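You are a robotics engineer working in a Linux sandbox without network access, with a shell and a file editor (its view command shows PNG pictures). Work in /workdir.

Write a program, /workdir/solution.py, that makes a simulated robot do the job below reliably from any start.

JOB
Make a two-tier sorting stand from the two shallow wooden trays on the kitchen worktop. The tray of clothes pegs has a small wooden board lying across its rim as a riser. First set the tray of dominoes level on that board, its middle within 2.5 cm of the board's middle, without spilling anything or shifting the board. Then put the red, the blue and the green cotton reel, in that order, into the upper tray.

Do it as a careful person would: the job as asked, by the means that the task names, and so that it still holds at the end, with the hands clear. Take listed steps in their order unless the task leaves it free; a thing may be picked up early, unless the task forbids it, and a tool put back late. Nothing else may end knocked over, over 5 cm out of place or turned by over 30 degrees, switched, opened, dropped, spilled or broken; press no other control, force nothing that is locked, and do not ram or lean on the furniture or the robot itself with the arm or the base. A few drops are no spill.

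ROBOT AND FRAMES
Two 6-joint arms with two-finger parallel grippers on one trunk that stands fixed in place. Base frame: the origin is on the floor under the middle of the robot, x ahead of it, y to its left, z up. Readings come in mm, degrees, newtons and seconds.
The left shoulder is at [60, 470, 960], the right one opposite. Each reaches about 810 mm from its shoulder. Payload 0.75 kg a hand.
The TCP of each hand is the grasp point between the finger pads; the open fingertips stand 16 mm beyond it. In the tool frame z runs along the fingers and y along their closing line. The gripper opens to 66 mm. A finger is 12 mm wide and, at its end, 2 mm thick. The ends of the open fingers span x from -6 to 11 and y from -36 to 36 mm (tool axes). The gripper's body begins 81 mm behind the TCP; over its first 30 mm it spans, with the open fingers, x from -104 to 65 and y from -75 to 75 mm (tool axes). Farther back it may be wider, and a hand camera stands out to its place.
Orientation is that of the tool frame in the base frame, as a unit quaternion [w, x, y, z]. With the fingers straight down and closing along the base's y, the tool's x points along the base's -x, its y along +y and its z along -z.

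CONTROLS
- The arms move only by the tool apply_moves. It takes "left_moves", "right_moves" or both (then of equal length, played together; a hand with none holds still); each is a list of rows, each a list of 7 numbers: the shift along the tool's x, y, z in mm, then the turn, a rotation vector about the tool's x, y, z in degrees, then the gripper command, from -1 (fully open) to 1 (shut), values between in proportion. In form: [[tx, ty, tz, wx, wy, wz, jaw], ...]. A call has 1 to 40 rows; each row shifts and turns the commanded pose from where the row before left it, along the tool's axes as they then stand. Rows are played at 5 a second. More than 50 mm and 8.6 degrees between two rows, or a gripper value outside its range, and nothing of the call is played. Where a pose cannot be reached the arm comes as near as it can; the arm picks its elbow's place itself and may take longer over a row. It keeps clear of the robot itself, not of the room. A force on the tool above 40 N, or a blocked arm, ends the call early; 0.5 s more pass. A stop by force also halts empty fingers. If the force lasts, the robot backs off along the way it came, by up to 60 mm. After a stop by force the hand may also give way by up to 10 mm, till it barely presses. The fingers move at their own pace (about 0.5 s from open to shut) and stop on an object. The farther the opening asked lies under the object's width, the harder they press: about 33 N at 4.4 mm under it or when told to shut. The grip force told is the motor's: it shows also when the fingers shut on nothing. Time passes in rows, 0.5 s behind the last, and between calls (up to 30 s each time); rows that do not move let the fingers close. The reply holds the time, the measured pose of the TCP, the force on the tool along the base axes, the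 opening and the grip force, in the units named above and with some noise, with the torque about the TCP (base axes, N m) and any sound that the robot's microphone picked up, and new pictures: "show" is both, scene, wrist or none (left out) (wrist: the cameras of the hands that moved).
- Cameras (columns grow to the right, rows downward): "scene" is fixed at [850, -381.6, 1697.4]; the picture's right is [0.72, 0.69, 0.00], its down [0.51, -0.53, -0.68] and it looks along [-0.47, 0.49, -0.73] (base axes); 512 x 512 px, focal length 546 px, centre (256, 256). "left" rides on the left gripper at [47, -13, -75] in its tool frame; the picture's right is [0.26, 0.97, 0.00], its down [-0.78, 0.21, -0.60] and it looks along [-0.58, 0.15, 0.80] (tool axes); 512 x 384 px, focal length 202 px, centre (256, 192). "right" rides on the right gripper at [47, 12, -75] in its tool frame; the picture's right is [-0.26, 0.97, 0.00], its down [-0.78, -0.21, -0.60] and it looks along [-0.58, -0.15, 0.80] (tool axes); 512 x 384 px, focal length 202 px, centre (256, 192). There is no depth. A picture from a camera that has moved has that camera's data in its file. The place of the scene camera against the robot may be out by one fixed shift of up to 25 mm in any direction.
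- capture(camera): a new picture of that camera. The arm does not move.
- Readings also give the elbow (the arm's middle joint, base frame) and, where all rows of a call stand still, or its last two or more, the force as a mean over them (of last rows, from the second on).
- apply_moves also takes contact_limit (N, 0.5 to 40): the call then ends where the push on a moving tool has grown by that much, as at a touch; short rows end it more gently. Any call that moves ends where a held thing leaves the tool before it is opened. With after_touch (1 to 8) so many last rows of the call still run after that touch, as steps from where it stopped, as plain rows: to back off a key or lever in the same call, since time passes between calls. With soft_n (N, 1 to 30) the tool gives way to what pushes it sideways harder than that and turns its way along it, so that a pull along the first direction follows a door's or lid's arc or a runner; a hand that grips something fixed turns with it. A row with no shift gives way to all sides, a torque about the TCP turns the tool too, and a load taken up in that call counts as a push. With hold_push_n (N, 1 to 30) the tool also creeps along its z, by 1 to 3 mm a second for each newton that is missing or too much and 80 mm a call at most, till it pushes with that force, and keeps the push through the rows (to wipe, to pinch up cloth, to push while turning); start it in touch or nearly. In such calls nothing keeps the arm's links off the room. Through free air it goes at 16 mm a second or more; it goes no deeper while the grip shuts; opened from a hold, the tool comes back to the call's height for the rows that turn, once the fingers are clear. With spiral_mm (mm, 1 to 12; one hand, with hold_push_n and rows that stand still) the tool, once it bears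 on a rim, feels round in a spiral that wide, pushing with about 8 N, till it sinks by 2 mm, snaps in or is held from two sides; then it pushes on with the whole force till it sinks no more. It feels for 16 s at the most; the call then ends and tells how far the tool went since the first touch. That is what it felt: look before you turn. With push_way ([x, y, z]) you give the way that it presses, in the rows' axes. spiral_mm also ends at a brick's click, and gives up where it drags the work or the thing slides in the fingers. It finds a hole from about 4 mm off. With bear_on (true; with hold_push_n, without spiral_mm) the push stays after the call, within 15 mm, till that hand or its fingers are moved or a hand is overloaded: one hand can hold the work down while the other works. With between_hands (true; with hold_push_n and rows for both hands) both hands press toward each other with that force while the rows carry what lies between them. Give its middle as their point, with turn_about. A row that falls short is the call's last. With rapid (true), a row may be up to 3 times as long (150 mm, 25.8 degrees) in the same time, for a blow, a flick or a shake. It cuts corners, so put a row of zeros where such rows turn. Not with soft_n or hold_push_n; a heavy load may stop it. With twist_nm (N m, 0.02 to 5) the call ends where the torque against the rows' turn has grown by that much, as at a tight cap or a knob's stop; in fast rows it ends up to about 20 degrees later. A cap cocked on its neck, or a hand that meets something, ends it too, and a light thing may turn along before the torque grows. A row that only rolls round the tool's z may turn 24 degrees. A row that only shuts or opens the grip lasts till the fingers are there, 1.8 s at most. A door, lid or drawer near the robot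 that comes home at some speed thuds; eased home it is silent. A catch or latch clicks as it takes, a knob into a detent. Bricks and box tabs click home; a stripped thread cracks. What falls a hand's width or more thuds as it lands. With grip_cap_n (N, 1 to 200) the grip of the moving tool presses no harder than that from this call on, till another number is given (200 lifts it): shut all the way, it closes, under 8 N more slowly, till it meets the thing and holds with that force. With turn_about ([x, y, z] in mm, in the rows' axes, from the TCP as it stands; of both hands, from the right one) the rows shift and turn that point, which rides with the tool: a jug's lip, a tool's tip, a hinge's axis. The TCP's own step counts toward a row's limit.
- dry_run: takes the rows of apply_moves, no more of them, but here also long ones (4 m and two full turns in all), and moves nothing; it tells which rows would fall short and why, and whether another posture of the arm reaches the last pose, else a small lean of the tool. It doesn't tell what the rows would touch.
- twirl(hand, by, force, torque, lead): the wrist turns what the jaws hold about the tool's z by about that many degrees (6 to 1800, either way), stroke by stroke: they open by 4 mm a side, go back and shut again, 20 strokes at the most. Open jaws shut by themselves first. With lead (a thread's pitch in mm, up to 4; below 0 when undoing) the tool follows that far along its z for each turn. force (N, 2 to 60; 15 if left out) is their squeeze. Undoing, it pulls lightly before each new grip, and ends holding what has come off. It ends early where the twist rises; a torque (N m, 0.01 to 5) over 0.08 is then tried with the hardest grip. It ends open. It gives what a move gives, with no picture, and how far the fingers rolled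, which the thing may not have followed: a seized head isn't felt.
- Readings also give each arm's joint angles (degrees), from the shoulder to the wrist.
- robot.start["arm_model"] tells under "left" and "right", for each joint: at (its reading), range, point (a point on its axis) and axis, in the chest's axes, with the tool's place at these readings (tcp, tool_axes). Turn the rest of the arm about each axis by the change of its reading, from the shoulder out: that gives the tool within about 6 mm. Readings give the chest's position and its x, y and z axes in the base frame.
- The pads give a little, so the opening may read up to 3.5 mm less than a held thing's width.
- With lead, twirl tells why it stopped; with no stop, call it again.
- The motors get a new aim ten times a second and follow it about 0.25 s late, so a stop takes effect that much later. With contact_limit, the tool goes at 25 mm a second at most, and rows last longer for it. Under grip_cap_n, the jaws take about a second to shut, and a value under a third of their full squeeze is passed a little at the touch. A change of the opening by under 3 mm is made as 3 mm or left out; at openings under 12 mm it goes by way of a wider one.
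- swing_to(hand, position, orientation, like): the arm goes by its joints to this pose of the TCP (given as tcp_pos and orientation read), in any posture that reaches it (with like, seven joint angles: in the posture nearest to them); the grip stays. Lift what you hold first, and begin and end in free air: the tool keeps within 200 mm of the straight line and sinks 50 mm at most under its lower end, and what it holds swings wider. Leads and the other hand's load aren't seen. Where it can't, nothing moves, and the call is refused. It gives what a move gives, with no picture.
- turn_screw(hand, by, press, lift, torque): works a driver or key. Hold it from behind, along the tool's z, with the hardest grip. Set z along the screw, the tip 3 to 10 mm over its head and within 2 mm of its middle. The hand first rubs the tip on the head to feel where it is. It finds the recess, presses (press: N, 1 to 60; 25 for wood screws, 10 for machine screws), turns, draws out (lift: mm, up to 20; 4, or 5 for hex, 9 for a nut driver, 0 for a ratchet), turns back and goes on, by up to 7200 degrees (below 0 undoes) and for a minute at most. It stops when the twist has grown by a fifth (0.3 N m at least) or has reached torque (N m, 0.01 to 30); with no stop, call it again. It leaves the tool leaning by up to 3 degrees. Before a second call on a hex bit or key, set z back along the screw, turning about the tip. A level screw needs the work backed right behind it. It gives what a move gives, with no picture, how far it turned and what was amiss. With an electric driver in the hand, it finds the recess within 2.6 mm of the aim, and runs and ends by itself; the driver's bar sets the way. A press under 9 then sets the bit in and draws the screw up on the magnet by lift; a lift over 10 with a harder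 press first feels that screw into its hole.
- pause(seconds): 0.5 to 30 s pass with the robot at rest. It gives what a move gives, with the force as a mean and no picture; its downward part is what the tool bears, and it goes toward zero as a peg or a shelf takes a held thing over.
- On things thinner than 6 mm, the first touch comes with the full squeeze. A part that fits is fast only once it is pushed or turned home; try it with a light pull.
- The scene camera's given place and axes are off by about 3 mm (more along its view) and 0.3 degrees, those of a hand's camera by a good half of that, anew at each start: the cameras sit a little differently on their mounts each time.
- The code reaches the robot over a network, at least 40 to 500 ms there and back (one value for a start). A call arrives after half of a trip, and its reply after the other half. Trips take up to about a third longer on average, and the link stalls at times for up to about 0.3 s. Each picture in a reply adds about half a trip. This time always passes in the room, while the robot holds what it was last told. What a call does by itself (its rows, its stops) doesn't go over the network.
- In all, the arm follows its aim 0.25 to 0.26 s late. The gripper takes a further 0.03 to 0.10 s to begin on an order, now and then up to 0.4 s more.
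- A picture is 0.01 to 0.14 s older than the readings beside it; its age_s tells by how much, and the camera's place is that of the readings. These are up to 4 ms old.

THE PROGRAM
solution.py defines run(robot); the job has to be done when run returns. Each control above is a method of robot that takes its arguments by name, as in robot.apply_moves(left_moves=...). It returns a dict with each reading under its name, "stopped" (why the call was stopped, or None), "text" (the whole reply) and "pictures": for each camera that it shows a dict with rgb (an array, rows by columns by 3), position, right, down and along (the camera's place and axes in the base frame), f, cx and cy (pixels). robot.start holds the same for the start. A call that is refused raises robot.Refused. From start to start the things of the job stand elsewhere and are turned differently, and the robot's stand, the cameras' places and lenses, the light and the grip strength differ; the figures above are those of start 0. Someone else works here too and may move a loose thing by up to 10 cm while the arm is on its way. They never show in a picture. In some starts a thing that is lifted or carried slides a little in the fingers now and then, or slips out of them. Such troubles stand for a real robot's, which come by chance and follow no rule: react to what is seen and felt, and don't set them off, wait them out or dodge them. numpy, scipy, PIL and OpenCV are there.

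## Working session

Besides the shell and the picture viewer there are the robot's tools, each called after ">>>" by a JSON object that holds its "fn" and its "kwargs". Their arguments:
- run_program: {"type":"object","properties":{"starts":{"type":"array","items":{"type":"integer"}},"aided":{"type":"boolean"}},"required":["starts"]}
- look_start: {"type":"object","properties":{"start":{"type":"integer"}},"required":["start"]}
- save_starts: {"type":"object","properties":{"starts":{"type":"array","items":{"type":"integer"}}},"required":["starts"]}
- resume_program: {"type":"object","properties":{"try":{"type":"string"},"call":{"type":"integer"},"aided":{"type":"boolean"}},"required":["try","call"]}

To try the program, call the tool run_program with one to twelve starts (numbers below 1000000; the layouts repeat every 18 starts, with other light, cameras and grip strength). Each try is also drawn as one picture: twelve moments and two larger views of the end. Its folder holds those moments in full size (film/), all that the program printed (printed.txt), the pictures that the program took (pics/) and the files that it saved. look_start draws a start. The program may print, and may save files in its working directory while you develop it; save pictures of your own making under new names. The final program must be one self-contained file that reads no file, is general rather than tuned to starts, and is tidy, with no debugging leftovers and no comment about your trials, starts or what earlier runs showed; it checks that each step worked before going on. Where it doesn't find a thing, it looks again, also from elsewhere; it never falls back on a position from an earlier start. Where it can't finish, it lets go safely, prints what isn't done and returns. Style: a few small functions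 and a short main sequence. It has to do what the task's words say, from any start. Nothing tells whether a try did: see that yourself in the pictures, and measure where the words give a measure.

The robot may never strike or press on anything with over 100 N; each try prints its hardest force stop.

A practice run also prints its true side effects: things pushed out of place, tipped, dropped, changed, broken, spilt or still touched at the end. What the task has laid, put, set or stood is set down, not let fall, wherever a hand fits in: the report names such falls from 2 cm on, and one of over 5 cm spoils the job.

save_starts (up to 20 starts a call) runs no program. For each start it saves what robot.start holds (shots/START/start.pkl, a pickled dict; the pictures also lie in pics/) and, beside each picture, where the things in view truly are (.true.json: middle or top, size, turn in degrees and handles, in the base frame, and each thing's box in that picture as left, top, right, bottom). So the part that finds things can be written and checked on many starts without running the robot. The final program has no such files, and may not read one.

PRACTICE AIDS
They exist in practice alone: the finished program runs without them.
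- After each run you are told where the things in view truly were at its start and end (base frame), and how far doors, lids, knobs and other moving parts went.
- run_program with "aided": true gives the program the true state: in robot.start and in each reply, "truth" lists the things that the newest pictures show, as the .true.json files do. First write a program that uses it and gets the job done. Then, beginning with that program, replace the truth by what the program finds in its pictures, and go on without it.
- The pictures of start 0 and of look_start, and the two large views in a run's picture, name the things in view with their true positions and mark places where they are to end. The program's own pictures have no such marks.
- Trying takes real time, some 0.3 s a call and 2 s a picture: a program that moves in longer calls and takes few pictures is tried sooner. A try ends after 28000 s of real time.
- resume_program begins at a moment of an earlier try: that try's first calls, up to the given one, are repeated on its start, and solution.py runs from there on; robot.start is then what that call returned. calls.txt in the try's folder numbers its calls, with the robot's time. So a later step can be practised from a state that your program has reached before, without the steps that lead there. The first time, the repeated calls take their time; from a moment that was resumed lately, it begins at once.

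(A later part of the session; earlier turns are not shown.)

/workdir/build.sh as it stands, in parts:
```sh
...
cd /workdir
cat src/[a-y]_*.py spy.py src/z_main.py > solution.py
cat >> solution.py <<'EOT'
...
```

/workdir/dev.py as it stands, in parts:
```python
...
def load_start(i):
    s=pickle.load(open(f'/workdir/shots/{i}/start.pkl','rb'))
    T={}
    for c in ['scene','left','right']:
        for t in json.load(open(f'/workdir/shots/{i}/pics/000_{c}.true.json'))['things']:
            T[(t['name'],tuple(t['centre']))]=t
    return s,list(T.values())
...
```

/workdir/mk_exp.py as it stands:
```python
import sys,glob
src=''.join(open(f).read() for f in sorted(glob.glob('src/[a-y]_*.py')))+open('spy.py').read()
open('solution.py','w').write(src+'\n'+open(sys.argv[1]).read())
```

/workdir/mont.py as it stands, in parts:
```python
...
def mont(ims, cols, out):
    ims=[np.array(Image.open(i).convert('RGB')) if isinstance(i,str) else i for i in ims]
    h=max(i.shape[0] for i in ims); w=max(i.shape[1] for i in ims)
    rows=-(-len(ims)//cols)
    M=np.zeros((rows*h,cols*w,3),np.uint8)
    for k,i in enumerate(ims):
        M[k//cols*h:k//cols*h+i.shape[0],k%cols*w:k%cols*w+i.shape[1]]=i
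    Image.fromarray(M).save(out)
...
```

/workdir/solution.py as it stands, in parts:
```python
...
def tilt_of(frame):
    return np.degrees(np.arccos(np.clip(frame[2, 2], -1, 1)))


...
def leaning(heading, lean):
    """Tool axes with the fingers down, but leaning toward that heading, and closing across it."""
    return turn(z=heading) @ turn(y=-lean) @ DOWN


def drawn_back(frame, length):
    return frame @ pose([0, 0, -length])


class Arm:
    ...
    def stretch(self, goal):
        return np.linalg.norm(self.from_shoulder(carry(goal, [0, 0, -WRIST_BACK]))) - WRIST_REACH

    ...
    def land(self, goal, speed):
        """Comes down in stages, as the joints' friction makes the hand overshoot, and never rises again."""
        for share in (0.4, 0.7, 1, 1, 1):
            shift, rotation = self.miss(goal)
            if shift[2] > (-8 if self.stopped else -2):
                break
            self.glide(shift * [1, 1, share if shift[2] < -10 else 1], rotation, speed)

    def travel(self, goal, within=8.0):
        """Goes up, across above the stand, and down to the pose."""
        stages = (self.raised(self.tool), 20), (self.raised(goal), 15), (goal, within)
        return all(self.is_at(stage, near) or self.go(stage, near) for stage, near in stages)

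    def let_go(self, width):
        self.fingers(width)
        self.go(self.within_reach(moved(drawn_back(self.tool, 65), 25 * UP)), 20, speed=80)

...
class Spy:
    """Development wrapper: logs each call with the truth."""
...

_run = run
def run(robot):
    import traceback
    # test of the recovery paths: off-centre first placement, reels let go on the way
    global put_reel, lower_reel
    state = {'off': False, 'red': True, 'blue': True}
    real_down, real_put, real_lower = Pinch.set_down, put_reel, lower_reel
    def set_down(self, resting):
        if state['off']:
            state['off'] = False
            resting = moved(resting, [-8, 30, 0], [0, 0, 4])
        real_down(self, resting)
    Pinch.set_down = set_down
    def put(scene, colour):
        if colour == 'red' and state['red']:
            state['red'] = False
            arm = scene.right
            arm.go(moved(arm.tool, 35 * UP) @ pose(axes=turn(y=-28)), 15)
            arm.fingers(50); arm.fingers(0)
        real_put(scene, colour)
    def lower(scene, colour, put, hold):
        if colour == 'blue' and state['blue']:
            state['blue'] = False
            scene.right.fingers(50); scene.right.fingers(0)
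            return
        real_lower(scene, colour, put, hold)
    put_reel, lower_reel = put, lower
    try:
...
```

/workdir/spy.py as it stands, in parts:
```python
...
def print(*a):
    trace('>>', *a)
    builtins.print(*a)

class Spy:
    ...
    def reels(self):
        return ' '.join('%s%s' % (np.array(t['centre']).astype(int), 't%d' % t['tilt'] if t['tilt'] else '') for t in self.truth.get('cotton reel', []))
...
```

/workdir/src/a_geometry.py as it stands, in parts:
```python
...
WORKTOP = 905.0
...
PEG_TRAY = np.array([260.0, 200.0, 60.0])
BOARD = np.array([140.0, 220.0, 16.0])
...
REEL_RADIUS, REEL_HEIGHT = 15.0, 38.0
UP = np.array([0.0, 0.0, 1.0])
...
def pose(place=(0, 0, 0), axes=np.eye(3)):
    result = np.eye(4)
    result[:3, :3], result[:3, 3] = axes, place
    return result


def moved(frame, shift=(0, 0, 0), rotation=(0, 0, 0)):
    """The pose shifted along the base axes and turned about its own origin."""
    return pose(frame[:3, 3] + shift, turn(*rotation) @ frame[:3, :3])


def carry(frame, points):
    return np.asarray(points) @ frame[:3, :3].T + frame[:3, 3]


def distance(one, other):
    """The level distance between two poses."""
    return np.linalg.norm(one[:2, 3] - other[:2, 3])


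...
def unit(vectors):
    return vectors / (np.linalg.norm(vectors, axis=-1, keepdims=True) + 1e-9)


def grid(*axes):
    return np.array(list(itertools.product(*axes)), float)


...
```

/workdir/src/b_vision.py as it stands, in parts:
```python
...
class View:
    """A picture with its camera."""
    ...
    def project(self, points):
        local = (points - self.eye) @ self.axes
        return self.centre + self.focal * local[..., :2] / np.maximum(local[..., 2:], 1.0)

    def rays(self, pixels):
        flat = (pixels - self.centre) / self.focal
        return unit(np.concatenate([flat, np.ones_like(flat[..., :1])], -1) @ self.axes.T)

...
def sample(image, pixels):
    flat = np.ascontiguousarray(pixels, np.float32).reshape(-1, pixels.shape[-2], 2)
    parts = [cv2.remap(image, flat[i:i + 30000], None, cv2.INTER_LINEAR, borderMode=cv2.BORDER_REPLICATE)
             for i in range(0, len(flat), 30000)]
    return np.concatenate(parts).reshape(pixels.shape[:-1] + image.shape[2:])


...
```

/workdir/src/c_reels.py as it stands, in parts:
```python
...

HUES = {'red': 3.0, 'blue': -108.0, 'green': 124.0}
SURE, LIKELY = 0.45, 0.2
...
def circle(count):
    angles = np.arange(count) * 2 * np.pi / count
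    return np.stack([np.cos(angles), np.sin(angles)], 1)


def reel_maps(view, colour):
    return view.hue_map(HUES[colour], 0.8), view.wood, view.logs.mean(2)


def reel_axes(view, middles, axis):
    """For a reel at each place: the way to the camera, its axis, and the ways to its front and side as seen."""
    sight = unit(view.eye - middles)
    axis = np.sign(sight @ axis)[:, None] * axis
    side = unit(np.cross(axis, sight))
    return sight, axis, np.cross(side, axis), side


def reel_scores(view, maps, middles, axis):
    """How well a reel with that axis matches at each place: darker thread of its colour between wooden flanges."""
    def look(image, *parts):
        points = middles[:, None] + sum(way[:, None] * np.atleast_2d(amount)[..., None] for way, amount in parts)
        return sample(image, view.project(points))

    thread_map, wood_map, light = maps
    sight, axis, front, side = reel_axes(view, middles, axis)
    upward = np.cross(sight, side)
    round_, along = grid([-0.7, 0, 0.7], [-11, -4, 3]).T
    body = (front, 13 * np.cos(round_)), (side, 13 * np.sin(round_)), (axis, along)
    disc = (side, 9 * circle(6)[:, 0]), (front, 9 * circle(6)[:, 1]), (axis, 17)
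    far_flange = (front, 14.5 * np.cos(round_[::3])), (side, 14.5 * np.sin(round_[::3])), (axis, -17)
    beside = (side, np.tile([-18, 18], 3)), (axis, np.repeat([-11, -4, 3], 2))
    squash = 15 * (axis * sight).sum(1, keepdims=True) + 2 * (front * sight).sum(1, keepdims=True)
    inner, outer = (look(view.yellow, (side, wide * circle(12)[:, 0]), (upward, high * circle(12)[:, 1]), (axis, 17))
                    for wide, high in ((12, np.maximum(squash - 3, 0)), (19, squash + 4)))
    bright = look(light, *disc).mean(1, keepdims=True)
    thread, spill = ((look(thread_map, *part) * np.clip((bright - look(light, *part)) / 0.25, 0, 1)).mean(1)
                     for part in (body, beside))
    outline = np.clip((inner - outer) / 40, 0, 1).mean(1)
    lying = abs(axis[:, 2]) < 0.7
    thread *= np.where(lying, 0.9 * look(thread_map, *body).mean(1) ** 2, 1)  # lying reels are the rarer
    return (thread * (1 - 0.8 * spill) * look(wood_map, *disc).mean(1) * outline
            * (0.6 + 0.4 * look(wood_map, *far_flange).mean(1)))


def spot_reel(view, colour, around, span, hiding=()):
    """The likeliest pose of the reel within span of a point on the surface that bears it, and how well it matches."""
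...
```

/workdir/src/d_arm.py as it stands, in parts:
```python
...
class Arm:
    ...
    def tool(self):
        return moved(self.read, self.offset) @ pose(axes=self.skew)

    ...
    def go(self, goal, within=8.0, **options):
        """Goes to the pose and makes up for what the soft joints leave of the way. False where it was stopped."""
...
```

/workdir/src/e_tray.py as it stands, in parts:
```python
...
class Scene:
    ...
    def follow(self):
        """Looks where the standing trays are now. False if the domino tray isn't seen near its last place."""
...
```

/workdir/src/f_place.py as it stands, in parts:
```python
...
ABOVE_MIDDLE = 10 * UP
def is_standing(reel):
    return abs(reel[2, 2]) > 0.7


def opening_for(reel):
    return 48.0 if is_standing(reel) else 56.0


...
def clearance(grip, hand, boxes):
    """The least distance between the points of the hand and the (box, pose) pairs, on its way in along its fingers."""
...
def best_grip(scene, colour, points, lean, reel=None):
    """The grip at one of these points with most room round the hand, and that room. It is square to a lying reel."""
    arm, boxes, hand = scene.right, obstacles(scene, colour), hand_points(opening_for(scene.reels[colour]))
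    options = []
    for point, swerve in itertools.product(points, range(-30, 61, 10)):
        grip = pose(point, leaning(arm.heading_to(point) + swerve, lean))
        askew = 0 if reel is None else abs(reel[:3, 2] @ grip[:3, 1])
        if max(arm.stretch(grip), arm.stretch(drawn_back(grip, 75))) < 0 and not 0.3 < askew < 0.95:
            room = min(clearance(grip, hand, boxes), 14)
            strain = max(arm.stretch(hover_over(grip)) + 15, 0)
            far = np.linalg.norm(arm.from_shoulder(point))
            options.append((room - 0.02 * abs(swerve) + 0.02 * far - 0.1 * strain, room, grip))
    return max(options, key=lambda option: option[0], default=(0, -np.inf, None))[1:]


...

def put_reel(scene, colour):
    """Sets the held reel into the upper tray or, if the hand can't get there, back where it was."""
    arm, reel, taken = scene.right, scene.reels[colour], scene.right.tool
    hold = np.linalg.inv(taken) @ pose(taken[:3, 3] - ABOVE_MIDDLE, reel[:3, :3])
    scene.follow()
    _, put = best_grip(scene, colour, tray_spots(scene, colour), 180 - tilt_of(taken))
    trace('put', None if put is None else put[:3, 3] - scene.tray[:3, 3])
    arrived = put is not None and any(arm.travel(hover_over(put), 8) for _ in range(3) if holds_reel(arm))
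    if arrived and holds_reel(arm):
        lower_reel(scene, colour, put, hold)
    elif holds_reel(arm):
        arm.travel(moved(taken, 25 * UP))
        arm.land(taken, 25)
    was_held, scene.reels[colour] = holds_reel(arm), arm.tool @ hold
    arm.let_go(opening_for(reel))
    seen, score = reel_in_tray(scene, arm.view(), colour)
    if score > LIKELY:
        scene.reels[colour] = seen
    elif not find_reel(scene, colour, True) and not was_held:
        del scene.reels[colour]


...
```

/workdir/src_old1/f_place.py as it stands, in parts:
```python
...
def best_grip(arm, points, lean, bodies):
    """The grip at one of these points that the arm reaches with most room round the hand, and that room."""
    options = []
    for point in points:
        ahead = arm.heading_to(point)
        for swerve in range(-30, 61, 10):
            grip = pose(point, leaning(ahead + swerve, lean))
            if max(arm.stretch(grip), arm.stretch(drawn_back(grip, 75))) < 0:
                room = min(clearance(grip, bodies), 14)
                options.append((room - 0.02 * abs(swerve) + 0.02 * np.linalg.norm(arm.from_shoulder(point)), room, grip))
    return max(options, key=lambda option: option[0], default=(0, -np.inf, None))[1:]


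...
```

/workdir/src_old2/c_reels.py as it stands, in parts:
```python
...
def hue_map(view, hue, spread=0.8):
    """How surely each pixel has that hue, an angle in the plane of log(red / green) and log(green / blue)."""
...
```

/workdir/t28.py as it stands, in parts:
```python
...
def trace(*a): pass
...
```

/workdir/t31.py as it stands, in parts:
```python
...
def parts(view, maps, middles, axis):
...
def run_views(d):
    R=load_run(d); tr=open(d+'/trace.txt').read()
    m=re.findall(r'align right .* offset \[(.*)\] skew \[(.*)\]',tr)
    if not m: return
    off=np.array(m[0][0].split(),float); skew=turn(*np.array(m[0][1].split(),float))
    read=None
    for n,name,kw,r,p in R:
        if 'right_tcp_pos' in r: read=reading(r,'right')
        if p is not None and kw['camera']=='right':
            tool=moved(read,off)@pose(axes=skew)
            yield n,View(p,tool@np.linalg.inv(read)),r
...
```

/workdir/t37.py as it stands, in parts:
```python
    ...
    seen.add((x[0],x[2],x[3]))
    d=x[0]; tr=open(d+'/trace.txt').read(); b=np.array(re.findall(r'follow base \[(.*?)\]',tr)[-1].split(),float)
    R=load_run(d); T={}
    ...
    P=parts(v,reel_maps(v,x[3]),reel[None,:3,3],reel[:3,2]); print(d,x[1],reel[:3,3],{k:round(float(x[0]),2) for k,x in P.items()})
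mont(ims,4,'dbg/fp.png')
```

```bash
cd /workdir && python3 - <<'E'
p='src/f_place.py'; s=open(p).read()
s=s.replace('''def put_reel(scene, colour):
    """Sets the held reel into the upper tray or, if the hand can't get there, back where it was."""
    arm, reel, taken = scene.right, scene.reels[colour], scene.right.tool
    hold = np.linalg.inv(taken) @ pose(taken[:3, 3] - ABOVE_MIDDLE, reel[:3, :3])
    scene.follow()
''','''def way_clear(scene, reel):
    """The level shift after which a reel close by the stand can be lifted past the board's end."""
    place, half = carry(np.linalg.inv(scene.base), reel[:3, 3])[:2], np.maximum(PEG_TRAY, BOARD)[:2] / 2
    outside = place - np.clip(place, 20 - half, half - 20)
    return scene.base[:3, :2] @ unit(outside) * max(REEL_RADIUS + 45 - np.linalg.norm(outside), 0)


def put_reel(scene, colour):
    """Sets the held reel into the upper tray or, if the hand can't get there, back on the worktop."""
    arm, reel = scene.right, scene.reels[colour]
    hold = np.linalg.inv(arm.tool) @ pose(arm.tool[:3, 3] - ABOVE_MIDDLE, reel[:3, :3])
    taken = moved(arm.tool, way_clear(scene, reel))
    if distance(taken, arm.tool) > 3:
        arm.go(moved(taken, 12 * UP), 6, speed=50)
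    scene.follow()
''')
open(p,'w').write(s)
E
cat > t38.py <<'E'
from t31 import *
ims=[]
for d in sorted(glob.glob('runs/01[5-9]_*')+glob.glob('runs/02*')):
    tr=open(d+'/trace.txt').read().split('\n'); want={}
    for i,l in enumerate(tr):
        if l.startswith('close') and 'lying' not in l and float(l.split('] ')[-1].split()[0] if ']' in l else 0)<0.55:
            j=i
            while not re.match(r' #\d+ capture',tr[j]): j-=1
            want[int(tr[j].split()[0][1:])]=l
    if not want: continue
    b=np.array(re.findall(r'follow base \[(.*?)\]','\n'.join(tr))[-1].split(),float)
    for n,v,r in run_views(d):
        if n in want:
            c=want[n].split()[1]; ray=v.rays(np.array([256.,110])); at=v.eye+ray*(b[2]+19-v.eye[2])/ray[2]
            reel,sc=spot_reel(v,c,np.array([*at[:2],b[2]]),120)
            im=v.rgb.astype(np.uint8).copy()
            if reel is None: continue
            for h in (-19,19):
                for q in v.project(carry(reel,np.c_[15*circle(24),np.full(24,h)])): cv2.circle(im,tuple(np.int32(q+.5)),1,(0,255,0),-1)
            im=cv2.resize(im[:200,150:370],None,fx=1.5,fy=1.5); cv2.putText(im,'%s %d %s %.2f'%(d[5:],n,c,sc),(3,15),0,0.5,(255,255,0),1); ims.append(im)
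            P=parts(v,reel_maps(v,c),reel[None,:3,3],reel[:3,2]); print(d,n,want[n][6:12],'%.2f'%sc,{k:round(float(x[0]),2) for k,x in P.items()})
mont(ims[-16:],4,'dbg/fp.png')
E
python3 t38.py
```

```text
runs/018_start118 134 green  0.19 {'hue': 0.68, 'dl': 0.47, 'dg': 0.38, 'spillhue': 0.0, 'wood': 0.5, 'outline': 0.59, 'far': 1.0}
runs/018_start119 117 green  0.54 {'hue': 0.51, 'dl': 0.81, 'dg': 0.7, 'spillhue': 0.0, 'wood': 1.0, 'outline': 1.0, 'far': 1.0}
runs/018_start121 137 green  0.48 {'hue': 0.52, 'dl': 0.79, 'dg': 0.69, 'spillhue': 0.0, 'wood': 1.0, 'outline': 0.99, 'far': 1.0}
runs/020_start119 184 green  0.47 {'hue': 0.43, 'dl': 0.84, 'dg': 0.73, 'spillhue': 0.0, 'wood': 1.0, 'outline': 1.0, 'far': 1.0}
runs/021_start108 160 red [8 0.29 {'hue': 1.0, 'dl': 0.11, 'dg': 0.27, 'spillhue': 0.0, 'wood': 1.0, 'outline': 0.92, 'far': 0.67}
runs/021_start117 116 red [1 0.42 {'hue': 1.0, 'dl': 0.49, 'dg': 0.69, 'spillhue': 0.29, 'wood': 1.0, 'outline': 0.54, 'far': 1.0}
runs/021_start117 157 green  0.52 {'hue': 0.51, 'dl': 0.75, 'dg': 0.65, 'spillhue': 0.0, 'wood': 1.0, 'outline': 1.0, 'far': 1.0}
runs/022_start108 84 red [- 0.26 {'hue': 0.67, 'dl': 0.59, 'dg': 0.68, 'spillhue': 0.19, 'wood': 1.0, 'outline': 0.5, 'far': 0.67}
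runs/022_start108 96 red [- 0.37 {'hue': 0.78, 'dl': 0.51, 'dg': 0.63, 'spillhue': 0.05, 'wood': 1.0, 'outline': 0.71, 'far': 0.41}
runs/022_start112 51 red [- 0.37 {'hue': 1.0, 'dl': 0.68, 'dg': 0.9, 'spillhue': 0.25, 'wood': 1.0, 'outline': 0.51, 'far': 0.67}
runs/022_start112 83 red [  0.39 {'hue': 1.0, 'dl': 0.38, 'dg': 0.55, 'spillhue': 0.41, 'wood': 1.0, 'outline': 0.57, 'far': 1.0}
runs/022_start112 85 red [  0.35 {'hue': 1.0, 'dl': 0.38, 'dg': 0.56, 'spillhue': 0.19, 'wood': 1.0, 'outline': 0.38, 'far': 1.0}
runs/022_start112 127 green  0.23 {'hue': 0.17, 'dl': 0.73, 'dg': 0.63, 'spillhue': 0.0, 'wood': 1.0, 'outline': 1.0, 'far': 1.0}
runs/022_start112 129 green  0.33 {'hue': 0.33, 'dl': 0.75, 'dg': 0.63, 'spillhue': 0.0, 'wood': 1.0, 'outline': 1.0, 'far': 1.0}
```

View /workdir/dbg/fp.png

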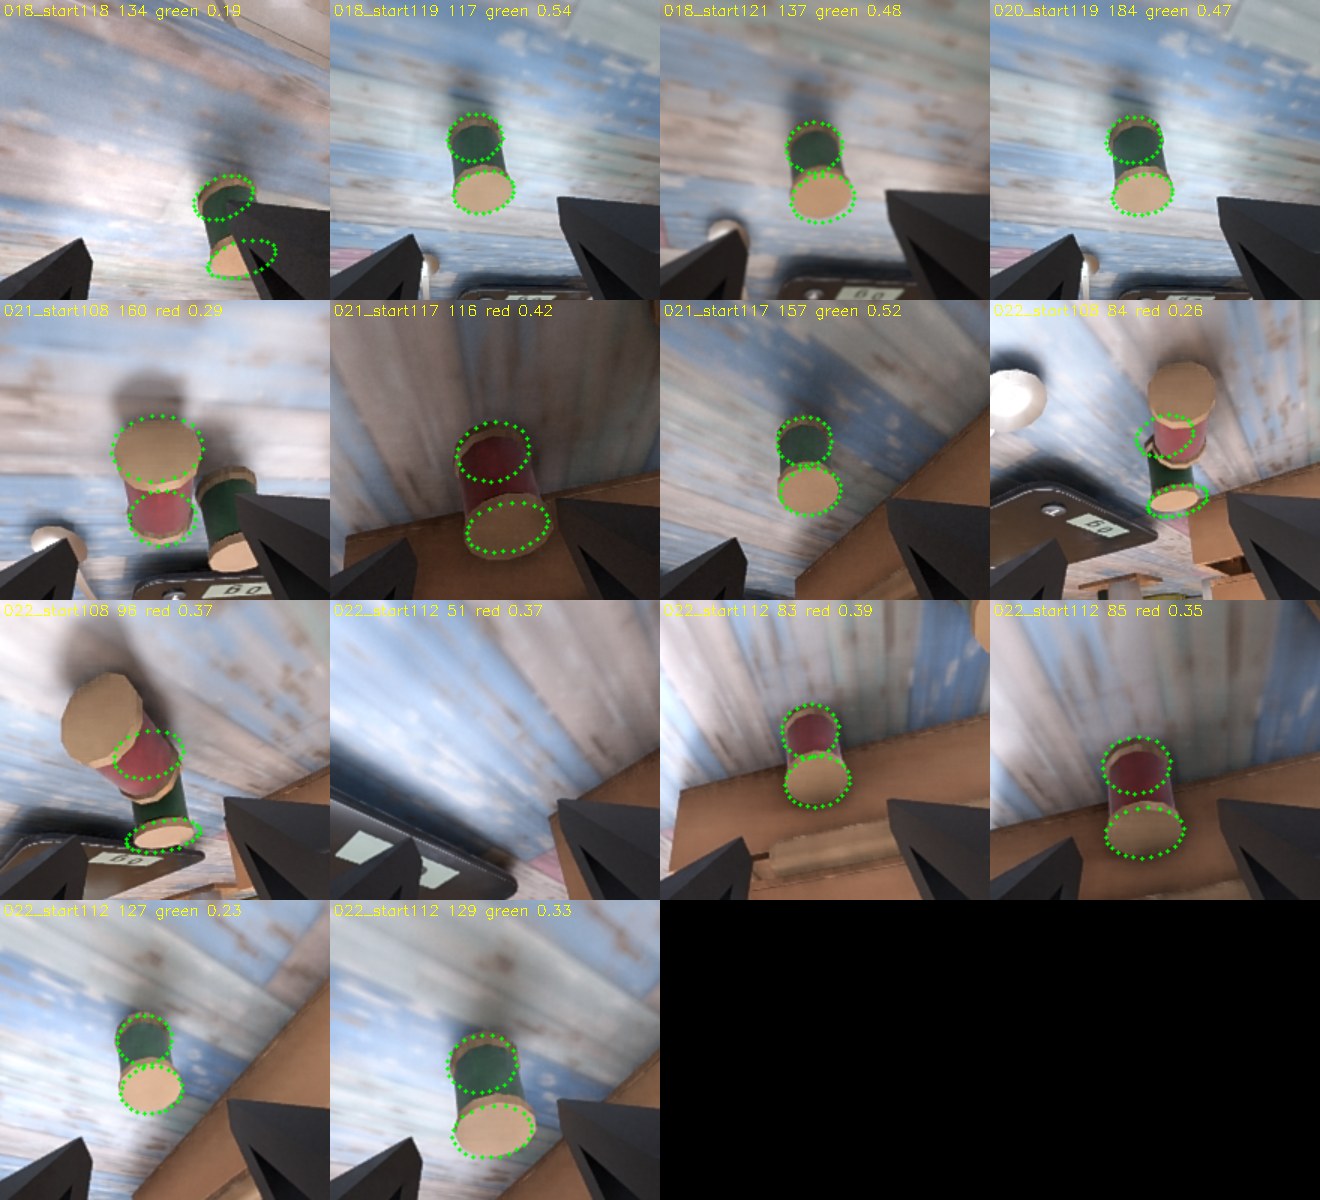

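```bash
cd /workdir && cat > t39.py <<'E'
from t31 import *
import collections
H=collections.defaultdict(list)
def chroma(v):
    ch=v.logs[...,:2]-v.logs[...,1:]
    pale=(v.logs.mean(2)>4.5)&(np.linalg.norm(ch,axis=2)<0.22)
    return ch-np.median(ch[pale],0)*0.7 if pale.sum()>1000 else ch
def body(v,reel):
    sight,axis,front,side=reel_axes(v,reel[None,:3,3],reel[:3,2]); r,a=grid([-0.7,0,0.7],[-11,-4,3]).T
    return sample(np.dstack([chroma(v),v.logs[...,0]]).astype(np.float32),v.project(reel[:3,3]+front*13*np.cos(r)[:,None]+side*13*np.sin(r)[:,None]+axis*a[:,None])[None])[0]
for d in sorted(glob.glob('runs/01[5-9]_*')+glob.glob('runs/02*')):
    tr=open(d+'/trace.txt').read().split('\n'); want={}
    for i,l in enumerate(tr):
        if l.startswith('close') and 'lying' not in l and ']' in l:
            j=i
            while not re.match(r' #\d+ capture',tr[j]): j-=1
            want[int(tr[j].split()[0][1:])]=l
    if not want: continue
    b=np.array(re.findall(r'follow base \[(.*?)\]','\n'.join(tr))[-1].split(),float)
    for n,v,r in run_views(d):
        if n in want:
            c=want[n].split()[1]; ray=v.rays(np.array([256.,110])); at=v.eye+ray*(b[2]+19-v.eye[2])/ray[2]
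            reel,sc=spot_reel(v,c,np.array([*at[:2],b[2]]),45)
            if sc>0.2 and is_standing(reel): H['hand',c].append(np.median(body(v,reel),0)[:2])
for f in glob.glob('shots/*/start.pkl'):
    s,T=load_start(int(f.split('/')[1])); v=View(s['pictures']['scene'])
    for c in HUES:
        reel,sc=spot_reel(v,c,np.array([450,-230,WORKTOP]),200)
        if sc>0.2: H['scene',c].append(np.median(body(v,reel),0)[:2])
for k,x in sorted(H.items()):
    x=np.array(x); a=(np.degrees(np.arctan2(x[:,1],x[:,0]))-HUES[k[1]]+180)%360-180+HUES[k[1]]
    print(k,len(x),'hue',np.percentile(a,[0,5,25,50,75,95,100]),'sat',np.percentile(np.linalg.norm(x,axis=1),[0,5,50,95])*100)
E
python3 t39.py
```

```text
('hand', 'blue') 37 hue [-118.1 -116.9 -114.9 -112.2 -109.3 -105.5 -104.5] sat [21.5 22.8 27.9 34.8]
('hand', 'green') 37 hue [135.8 138.  147.  149.7 151.2 155.6 157.1] sat [19.4 20.4 22.6 27.4]
('hand', 'red') 55 hue [-12.1 -10.8  -8.2  -6.2  -3.7  -0.4  11.2] sat [36.7 38.9 44.5 55.6]
('scene', 'blue') 70 hue [-116.  -113.8 -109.9 -105.   -95.1  -77.6  -38.5] sat [ 4.8  9.5 19.3 30.1]
('scene', 'green') 75 hue [ 86.5  99.3 117.8 127.  133.5 144.3 154.2] sat [ 8.9 12.1 20.4 30.4]
('scene', 'red') 77 hue [-10.3  -4.8  -0.9   2.6   7.3  11.   16.4] sat [26.1 28.8 39.6 55.3]
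```

```bash
cd /workdir && python3 - <<'E'
p='src/c_reels.py'; s=open(p).read()
s=s.replace("HUES = {'red': 3.0, 'blue': -108.0, 'green': 124.0}","HUES = {'red': 0.0, 'blue': -108.0, 'green': 136.0}")
s=s.replace("view.hue_map(HUES[colour], 0.8)","view.hue_map(HUES[colour], 1.1 if colour == 'green' else 0.8)")
s=s.replace('''    bright = look(light, *disc).mean(1, keepdims=True)
''','''    lying = abs(axis[:, 2]) < 0.7  # then its flanges are in shade, and its colour has to match all the better
    bright = look(light, *disc).mean(1, keepdims=True) + 0.12 * lying[:, None]
''')
s=s.replace('''    lying = abs(axis[:, 2]) < 0.7
    thread *= np.where(lying, 0.9 * look(thread_map, *body).mean(1) ** 2, 1)  # lying reels are the rarer
''','''    thread *= np.where(lying, 0.9 * look(thread_map, *body).mean(1) ** 2, 1)
''')
open(p,'w').write(s)
E
cat src/c_reels.py | sed -n 1,60p
cat > t40.py <<'E'
from dev import *
old={}
for f in sorted(glob.glob('/workdir/src_old4/[a-c]_*.py')): exec(open(f).read(),old)
res={}
for f in glob.glob('shots/*/start.pkl'):
    i=int(f.split('/')[1]); s,T=load_start(i); v=View(s['pictures']['scene'])
    reels=[np.array(t['centre']) for t in T if t['name']=='cotton reel']
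    for c in HUES:
        for nm,fn in (('new',spot_reel),('old',old['spot_reel'])):
            reel,sc=fn(v,c,np.array([450,-230,WORKTOP]),210)
            ok=reel is not None and is_standing(reel) and min([np.linalg.norm((reel[:3,3]-q)[:2]) for q in reels],default=99)<38
            res.setdefault((c,nm,ok),[]).append(sc)
for k,x in sorted(res.items()): print(k,len(x),np.percentile(x,[0,5,10,25,50])*100 if k[2] else np.sort(x)[-5:]*100)
E
export OMP_NUM_THREADS=1 OPENBLAS_NUM_THREADS=1; python3 t31.py; (python3 t38.py > dbg/t38.txt &) ; python3 t40.py; cat dbg/t38.txt | cut -c1-60
```

```text
# ---------------------------------------------------------------- reels in pictures

HUES = {'red': 0.0, 'blue': -108.0, 'green': 136.0}
SURE, LIKELY = 0.45, 0.2
# A reel's origin is its middle, and its z is its axis. It stands, or lies in one of twelve directions.
REEL_RESTS = [pose(REEL_HEIGHT / 2 * UP)] + [pose(14 * UP, turn(z=yaw) @ turn(y=90)) for yaw in range(0, 180, 15)]


def circle(count):
    angles = np.arange(count) * 2 * np.pi / count
    return np.stack([np.cos(angles), np.sin(angles)], 1)


def reel_maps(view, colour):
    return view.hue_map(HUES[colour], 1.1 if colour == 'green' else 0.8), view.wood, view.logs.mean(2)


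def reel_axes(view, middles, axis):
    """For a reel at each place: the way to the camera, its axis, and the ways to its front and side as seen."""
    sight = unit(view.eye - middles)
    axis = np.sign(sight @ axis)[:, None] * axis
    side = unit(np.cross(axis, sight))
    return sight, axis, np.cross(side, axis), side


def reel_scores(view, maps, middles, axis):
    """How well a reel with that axis matches at each place: darker thread of its colour between wooden flanges."""
    def look(image, *parts):
        points = middles[:, None] + sum(way[:, None] * np.atleast_2d(amount)[..., None] for way, amount in parts)
        return sample(image, view.project(points))

    thread_map, wood_map, light = maps
    sight, axis, front, side = reel_axes(view, middles, axis)
    upward = np.cross(sight, side)
    round_, along = grid([-0.7, 0, 0.7], [-11, -4, 3]).T
    body = (front, 13 * np.cos(round_)), (side, 13 * np.sin(round_)), (axis, along)
    disc = (side, 9 * circle(6)[:, 0]), (front, 9 * circle(6)[:, 1]), (axis, 17)
    far_flange = (front, 14.5 * np.cos(round_[::3])), (side, 14.5 * np.sin(round_[::3])), (axis, -17)
    beside = (side, np.tile([-18, 18], 3)), (axis, np.repeat([-11, -4, 3], 2))
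    squash = 15 * (axis * sight).sum(1, keepdims=True) + 2 * (front * sight).sum(1, keepdims=True)
    inner, outer = (look(view.yellow, (side, wide * circle(12)[:, 0]), (upward, high * circle(12)[:, 1]), (axis, 17))
                    for wide, high in ((12, np.maximum(squash - 3, 0)), (19, squash + 4)))
    lying = abs(axis[:, 2]) < 0.7  # then its flanges are in shade, and its colour has to match all the better
    bright = look(light, *disc).mean(1, keepdims=True) + 0.12 * lying[:, None]
    thread, spill = ((look(thread_map, *part) * np.clip((bright - look(light, *part)) / 0.25, 0, 1)).mean(1)
                     for part in (body, beside))
    outline = np.clip((inner - outer) / 40, 0, 1).mean(1)
    thread *= np.where(lying, 0.9 * look(thread_map, *body).mean(1) ** 2, 1)
    return (thread * (1 - 0.8 * spill) * look(wood_map, *disc).mean(1) * outline
            * (0.6 + 0.4 * look(wood_map, *far_flange).mean(1)))


def spot_reel(view, colour, around, span, hiding=()):
    """The likeliest pose of the reel within span of a point on the surface that bears it, and how well it matches."""
    maps, ticks = reel_maps(view, colour), np.arange(-span, span + 1, 3.0)
    feet, near_thread = around + grid(ticks, ticks, [0]), cv2.dilate(maps[0], np.ones((5, 5)))
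    sights = feet + 25 * UP - view.eye
    feet = feet[first_hits(hiding, view.eye, unit(sights))[0] > np.linalg.norm(sights, axis=1)]
108 132 [ 590.  -222.1  921.2] 0.73 {'hue': 1.0, 'dl': 0.2, 'dg': 0.41, 'spillhue': 0.0, 'wood': 1.0, 'outline': 0.85, 'far': 0.92}
108 135 [ 592.  -221.6  921.2] 0.60 {'hue': 1.0, 'dl': 0.15, 'dg': 0.33, 'spillhue': 0.0, 'wood': 1.0, 'outline': 0.84, 'far': 0.85}
108 157 [ 588.3 -220.7  921.2] 0.57 {'hue': 1.0, 'dl': 0.17, 'dg': 0.36, 'spillhue': 0.0, 'wood': 1.0, 'outline': 0.88, 'far': 0.93}
108 208 [ 590.  -219.4  921.2] 0.59 {'hue': 1.0, 'dl': 0.11, 'dg': 0.28, 'spillhue': 0.0, 'wood': 1.0, 'outline': 0.84, 'far': 0.79}
112 110 [ 510.5 -121.7  923.5] 0.44 {'hue': 1.0, 'dl': 0.2, 'dg': 0.36, 'spillhue': 0.0, 'wood': 1.0, 'outline': 0.87, 'far': 0.55}
112 127 [ 515.1 -122.7  923.5] 0.47 {'hue': 1.0, 'dl': 0.19, 'dg': 0.33, 'spillhue': 0.04, 'wood': 1.0, 'outline': 0.94, 'far': 0.43}
112 149 [ 521.9 -125.7  923.5] 0.75 {'hue': 1.0, 'dl': 0.25, 'dg': 0.47, 'spillhue': 0.01, 'wood': 1.0, 'outline': 0.9, 'far': 1.0}
112 151 [ 522.  -124.1  923.5] 0.60 {'hue': 1.0, 'dl': 0.22, 'dg': 0.41, 'spillhue': 0.31, 'wood': 1.0, 'outline': 0.83, 'far': 1.0}
112 167 [ 521.9 -120.3  923.5] 0.66 {'hue': 1.0, 'dl': 0.31, 'dg': 0.51, 'spillhue': 0.06, 'wood': 1.0, 'outline': 0.97, 'far': 0.88}
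('blue', 'new', np.False_) 3 [3.1 6.2 6.5]
('blue', 'new', np.True_) 75 [11.7 18.6 30.1 40.6 54.2]
('blue', 'old', np.False_) 5 [ 6.7 14.9 19.4 25.7 38.4]
('blue', 'old', np.True_) 73 [13.2 26.6 30.6 41.2 55. ]
('green', 'new', np.True_) 78 [14.7 31.4 37.9 55.4 72.1]
('green', 'old', np.True_) 78 [17.8 25.9 31.6 47.7 69.8]
('red', 'new', np.True_) 78 [16.4 65.5 69.4 81.1 89.1]
('red', 'old', np.True_) 78 [16.4 66.5 70.7 81.3 89. ]
runs/018_start118 134 green  0.21 {'hue': 0.74, 'dl': 0.47, 
runs/018_start119 117 green  1.00 {'hue': 1.0, 'dl': 0.81, '
runs/018_start121 137 green  0.92 {'hue': 0.99, 'dl': 0.78, 
runs/020_start119 184 green  1.00 {'hue': 1.0, 'dl': 0.83, '
runs/021_start108 160 red [8 0.61 {'hue': 1.0, 'dl': 0.1, 'd
runs/021_start117 116 red [1 0.47 {'hue': 1.0, 'dl': 0.49, '
runs/021_start117 157 green  1.00 {'hue': 1.0, 'dl': 0.76, '
runs/022_start108 84 red [- 0.26 {'hue': 0.66, 'dl': 0.59, '
runs/022_start108 96 red [- 0.37 {'hue': 0.78, 'dl': 0.51, '
runs/022_start112 51 red [- 0.40 {'hue': 1.0, 'dl': 0.68, 'd
runs/022_start112 83 red [  0.43 {'hue': 1.0, 'dl': 0.37, 'd
runs/022_start112 85 red [  0.37 {'hue': 1.0, 'dl': 0.38, 'd
runs/022_start112 127 green  0.97 {'hue': 0.98, 'dl': 0.73, 
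runs/022_start112 129 green  0.93 {'hue': 0.96, 'dl': 0.74, 
```

```bash
cd /workdir && export OMP_NUM_THREADS=1 OPENBLAS_NUM_THREADS=1; time python3 t34.py
```

```text
scene new true 143 [ 0.6  8.1 16.2 32.5 52.3] false 97 [18.1 18.8 19.9 22.  22.  22.1 22.1 22.1 22.2 22.2 22.6 22.7] lying 0
scene old true 140 [ 0.9  8.2 17.7 32.  51.2] false 100 [87.4 88.5 88.6 88.6 88.7 89.1 89.1 89.1 89.6 89.7 90.8 91.6] lying 0
right new true 130 [ 1.9  8.9 32.3 70.  95.7] false 365 [15.1 15.6 16.1 16.8 16.9 17.4 18.6 18.9 23.8 98.9 99.4 99.5] lying 0
right old true 130 [ 4.3  8.4 18.8 56.9 85.9] false 365 [30.4 30.6 31.7 31.8 31.8 32.1 34.9 38.1 38.7 98.9 99.4 99.5] lying 0
time 0.32780272814692285 0.23467202673153
('runs/018_start120', 120, 'right', 'blue', np.True_) [ 1.  65.4  1.  65.4]
('runs/018_start120', 118, 'right', 'blue', np.True_) [ 1.  65.8  1.  65.8]
('runs/018_start120', 112, 'right', 'blue', np.True_) [ 1.  67.4  1.  67.4]
('runs/018_start121', 89, 'right', 'blue', np.True_) [  0.2 175.5   0.3 176.1]
('runs/018_start118', 164, 'scene', 'red', np.False_) [  0.2 149.5   0.9 110.5]
('runs/018_start118', 139, 'scene', 'red', np.False_) [  0.2 149.5   0.9 110.4]
('runs/018_start118', 151, 'scene', 'red', np.False_) [  0.2 149.5   0.9 110.5]
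('runs/018_start118', 83, 'scene', 'red', np.True_) [  0.2 182.2   0.2 180.4]
('runs/018_start118', 78, 'scene', 'red', np.True_) [  0.2 182.2   0.2 180.4]
('runs/018_start118', 79, 'scene', 'red', np.True_) [  0.2 182.2   0.2 180.5]
('runs/018_start120', 123, 'scene', 'red', np.False_) [  0.2 172.6   0.2 127.6]
('runs/018_start118', 117, 'scene', 'red', np.False_) [  0.2 149.4   0.9 110.4]
real	3m55.760s
user	6m59.784s
sys	0m2.512s
```

```bash
cd /workdir && grep -n "way_clear" src/f_place.py && python3 mk_exp.py exp3.py && python3 -c "import ast;ast.parse(open('solution.py').read())"
```

```text
207:def way_clear(scene, reel):
218:    taken = moved(arm.tool, way_clear(scene, reel))
```

>>> {"fn": "run_program", "kwargs": {"starts": [112,117], "aided": true}}

```text
start 112: the program ran to its end; ended at 136 s after 98 calls; force stops 0; side effects: cotton reel was let fall 4 cm into its place; picture: runs/023_start112/film.png
truly, at the start (base frame, mm): domino box middle [359.0, 340.0, 935.0], turned -90.0 degrees; bare bread board middle [370.0, -30.0, 973.0], turned -90.0 degrees; cotton reel middle [501.0, -182.0, 924.0], turned -32.0 degrees; cotton reel middle [328.0, -357.0, 924.0], turned 62.0 degrees; cotton reel middle [336.0, -197.0, 924.0], turned -93.0 degrees; clothes peg middle [264.0, -73.0, 916.0], turned -86.0 degrees; clothes peg middle [290.0, -75.0, 916.0], turned -86.0 degrees; clothes peg middle [264.0, 12.0, 916.0], turned -95.0 degrees; clothes peg middle [292.0, 12.0, 916.0], turned -85.0 degrees; clothes peg middle [319.0, 13.0, 916.0], turned -96.0 degrees; clothes peg middle [319.0, -75.0, 916.0], turned -94.0 degrees; peg box middle [370.0, -30.0, 935.0], turned -90.0 degrees; clothes peg middle [434.0, 13.0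, 916.0], turned -92.0 degrees; 0-4 domino middle [268.0, 285.0, 914.0], turned -90.0 degrees; clothes peg middle [430.0, -71.0, 916.0], turned -94.0 degrees; 1-4 domino middle [302.0, 284.0, 914.0], turned -90.0 degrees
truly, at the end (base frame, mm): domino box middle [369.0, -28.0, 1011.0], turned -91.0 degrees; bare bread board middle [370.0, -30.0, 973.0], turned -90.0 degrees; cotton reel middle [517.0, -144.0, 919.0], turned -39.0 degrees; cotton reel middle [328.0, -357.0, 924.0], turned 62.0 degrees; cotton reel middle [336.0, -197.0, 924.0], turned -93.0 degrees; batter jug middle [578.0, 672.0, 965.0], turned 20.0 degrees; mug middle [571.0, -423.0, 948.0], turned -170.0 degrees; water jug middle [586.0, 404.0, 985.0], turned -10.0 degrees; enamel bowl middle [635.0, -660.0, 945.0], turned 180.0 degrees
truly, parts that move: kitchen scale tare button slides from 0 (shut) to 2 (open) mm: -0 at the start, -0 to -0 on the way, -0 at the end; Cloves drawer slides from 0 (shut) to 101 (open) mm: 0 at the start, 0 to 0 on the way, 0 at the end
Not done: the red reel is not in the upper tray; the blue reel is not in the upper tray; the green reel is not in the upper tray

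start 117: the program ran to its end; ended at 205 s after 136 calls; force stops 0; side effects: reel blue1 was dropped, not set down; cotton reel was let fall 7 cm into its place; picture: runs/023_start117/film.png
truly, at the start (base frame, mm): domino box middle [399.0, 206.0, 935.0], turned -90.0 degrees; bare bread board middle [370.0, -30.0, 973.0], turned -90.0 degrees; cotton reel middle [416.0, -179.0, 924.0], turned 162.0 degrees; cotton reel middle [454.0, -273.0, 924.0], turned -127.0 degrees; cotton reel middle [365.0, -200.0, 924.0], turned -20.0 degrees; clothes peg middle [292.0, 12.0, 916.0], turned -85.0 degrees; clothes peg middle [264.0, 12.0, 916.0], turned -95.0 degrees; clothes peg middle [319.0, 13.0, 916.0], turned -96.0 degrees; 0-4 domino middle [308.0, 151.0, 914.0], turned -90.0 degrees; 1-4 domino middle [342.0, 150.0, 914.0], turned -90.0 degrees; clothes peg middle [319.0, -75.0, 916.0], turned -94.0 degrees; clothes peg middle [290.0, -75.0, 916.0], turned -86.0 degrees; peg box middle [370.0, -30.0, 935.0], turned -90.0 degrees; clothes peg middle [264.0, -73.0, 916.0], turned -86.0 degrees; 2-5 domino middle [378.0, 149.0, 914.0], turned -90.0 degrees; 0-2 domino middle [308.0, 207.0, 914.0], turned -90.0 degrees
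truly, at the end (base frame, mm): domino box middle [367.0, -30.0, 1011.0], turned -92.0 degrees; bare bread board middle [370.0, -30.0, 973.0], turned -90.0 degrees; cotton reel middle [383.0, 16.0, 1013.0], turned 138.0 degrees; cotton reel middle [385.0, -16.0, 1008.0], turned -97.0 degrees; cotton reel middle [313.0, 21.0, 1013.0], turned 29.0 degrees; batter jug middle [578.0, 672.0, 965.0], turned 20.0 degrees; water jug middle [586.0, 404.0, 985.0], turned -10.0 degrees; enamel bowl middle [635.0, -660.0, 945.0], turned 180.0 degrees
truly, parts that move: kitchen scale tare button slides from 0 (shut) to 2 (open) mm: -0 at the start, -0 to -0 on the way, -0 at the end; Cloves drawer slides from 0 (shut) to 101 (open) mm: 0 at the start, 0 to 0 on the way, 0 at the end; Mustard drawer slides from 0 (shut) to 101 (open) mm: 0 at the start, 0 to 0 on the way, 0 at the end; Cumin drawer slides from 0 (shut) to 101 (open) mm: 0 at the start, 0 to 0 on the way, 0 at the end; Pepper drawer slides from 0 (shut) to 101 (open) mm: 0 at the start, 0 to 0 on the way, 0 at the end; Paprika drawer slides from 0 (shut) to 101 (open) mm: 0 at the start, 0 to 0 on the way, 0 at the end
Done.
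```

```bash
cd /workdir && grep '^plan\|^close' runs/023_start112/trace.txt | head -12 && python3 - <<'E'
p='src/f_place.py'; s=open(p).read()
s=s.replace('''"""The grip at one of these points with most room round the hand, and that room. It is square to a lying reel."""''','''"""The grip at one of these points with most room round the hand, and that room. Aslant on a lying reel it is tight."""''')
s=s.replace('''        if max(arm.stretch(grip), arm.stretch(drawn_back(grip, 75))) < 0 and not 0.3 < askew < 0.95:
            room = min(clearance(grip, hand, boxes), 14)
''','''        if max(arm.stretch(grip), arm.stretch(drawn_back(grip, 75))) < 0:
            room = min(clearance(grip, hand, boxes), 4 if 0.3 < askew < 0.95 else 14)
''')
s=s.replace("return 48.0 if is_standing(reel) else 56.0","return 48.0 if is_standing(reel) else 58.0")
open(p,'w').write(s)
open('exp4.py','w').write(open('src/z_main.py').read()+'''

_run = run
def run(robot):
    import traceback
    global put_reel
    state = {'red': True}
    real_put = put_reel
    def put(scene, colour):
        if colour == 'red' and state['red']:
            state['red'] = False
            arm = scene.right
            z = arm.tool[2, 3]
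            goal = pose([*carry(scene.base, [20, -125, 0])[:2], z], leaning(88, 180 - tilt_of(arm.tool)))
            arm.travel(moved(goal, [0, -40, 20]), 5)
            arm.go(moved(goal, [0, 0, 8]), 3, speed=30)
            arm.land(goal, 20)
            arm.let_go(48)
            del scene.reels[colour]
            return
        real_put(scene, colour)
    put_reel = put
    try:
        _run(Spy(robot))
    except Exception:
        trace(traceback.format_exc()); print("CRASH")
''')
E
python3 mk_exp.py exp4.py && python3 -c "import ast;ast.parse(open('solution.py').read())"
```

```text
plan red 14
close red [-3.6 -2.   0. ] 0.97 
close red [-2.9 -0.9  0. ] 1.00 
plan red 2
plan red 2
plan red 2
plan red 2
plan red 2
plan red 2
plan red 2
```

>>> {"fn": "run_program", "kwargs": {"starts": [112,124], "aided": true}}

```text
start 112: the program ran to its end; ended at 191 s after 132 calls; force stops 0; side effects: none; picture: runs/024_start112/film.png
truly, at the start (base frame, mm): domino box middle [359.0, 340.0, 935.0], turned -90.0 degrees; bare bread board middle [370.0, -30.0, 973.0], turned -90.0 degrees; cotton reel middle [501.0, -182.0, 924.0], turned -32.0 degrees; cotton reel middle [328.0, -357.0, 924.0], turned 62.0 degrees; cotton reel middle [336.0, -197.0, 924.0], turned -93.0 degrees; clothes peg middle [264.0, -73.0, 916.0], turned -86.0 degrees; clothes peg middle [290.0, -75.0, 916.0], turned -86.0 degrees; clothes peg middle [264.0, 12.0, 916.0], turned -95.0 degrees; clothes peg middle [292.0, 12.0, 916.0], turned -85.0 degrees; clothes peg middle [319.0, 13.0, 916.0], turned -96.0 degrees; clothes peg middle [319.0, -75.0, 916.0], turned -94.0 degrees; peg box middle [370.0, -30.0, 935.0], turned -90.0 degrees; clothes peg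 middle [434.0, 13.0, 916.0], turned -92.0 degrees; 0-4 domino middle [268.0, 285.0, 914.0], turned -90.0 degrees; clothes peg middle [430.0, -71.0, 916.0], turned -94.0 degrees; 1-4 domino middle [302.0, 284.0, 914.0], turned -90.0 degrees
truly, at the end (base frame, mm): domino box middle [369.0, -28.0, 1011.0], turned -91.0 degrees; bare bread board middle [370.0, -30.0, 973.0], turned -90.0 degrees; cotton reel middle [392.0, 21.0, 1013.0], turned -46.0 degrees; cotton reel middle [324.0, 18.0, 1013.0], turned 99.0 degrees; cotton reel middle [418.0, -45.0, 1013.0], turned -86.0 degrees; batter jug middle [578.0, 672.0, 965.0], turned 20.0 degrees; mug middle [571.0, -423.0, 948.0], turned -170.0 degrees; water jug middle [586.0, 404.0, 985.0], turned -10.0 degrees; enamel bowl middle [635.0, -660.0, 945.0], turned 180.0 degrees
truly, parts that move: kitchen scale tare button slides from 0 (shut) to 2 (open) mm: -0 at the start, -0 to -0 on the way, -0 at the end
Done.

start 124: the program ran to its end; ended at 214 s after 141 calls; force stops 0; side effects: none; picture: runs/024_start124/film.png
truly, at the start (base frame, mm): domino box middle [401.0, 185.0, 935.0], turned -90.0 degrees; bare bread board middle [370.0, -30.0, 973.0], turned -90.0 degrees; cotton reel middle [416.0, -211.0, 924.0], turned -145.0 degrees; cotton reel middle [342.0, -255.0, 924.0], turned -47.0 degrees; cotton reel middle [374.0, -330.0, 924.0], turned 109.0 degrees; 0-4 domino middle [310.0, 130.0, 914.0], turned -90.0 degrees; clothes peg middle [292.0, 12.0, 916.0], turned -85.0 degrees; clothes peg middle [264.0, 12.0, 916.0], turned -95.0 degrees; clothes peg middle [319.0, 13.0, 916.0], turned -96.0 degrees; 1-4 domino middle [344.0, 129.0, 914.0], turned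 -90.0 degrees; 2-5 domino middle [380.0, 128.0, 914.0], turned -90.0 degrees; 0-2 domino middle [310.0, 186.0, 914.0], turned -90.0 degrees; 1-2 domino middle [346.0, 185.0, 914.0], turned -90.0 degrees; clothes peg middle [290.0, -75.0, 916.0], turned -86.0 degrees; peg box middle [370.0, -30.0, 935.0], turned -90.0 degrees; clothes peg middle [264.0, -73.0, 916.0], turned -86.0 degrees
truly, at the end (base frame, mm): domino box middle [370.0, -32.0, 1011.0], turned -91.0 degrees; bare bread board middle [370.0, -30.0, 973.0], turned -90.0 degrees; cotton reel middle [387.0, 17.0, 1013.0], turned -127.0 degrees; cotton reel middle [387.0, -36.0, 1013.0], turned -24.0 degrees; cotton reel middle [326.0, 15.0, 1013.0], turned 133.0 degrees; batter jug middle [578.0, 672.0, 965.0], turned 20.0 degrees; water jug middle [586.0, 404.0, 985.0], turned -10.0 degrees; enamel bowl middle [635.0, -660.0, 945.0], turned 180.0 degrees
truly, parts that move: kitchen scale tare button slides from 0 (shut) to 2 (open) mm: -0 at the start, -0 to -0 on the way, -0 at the end
Done.
```

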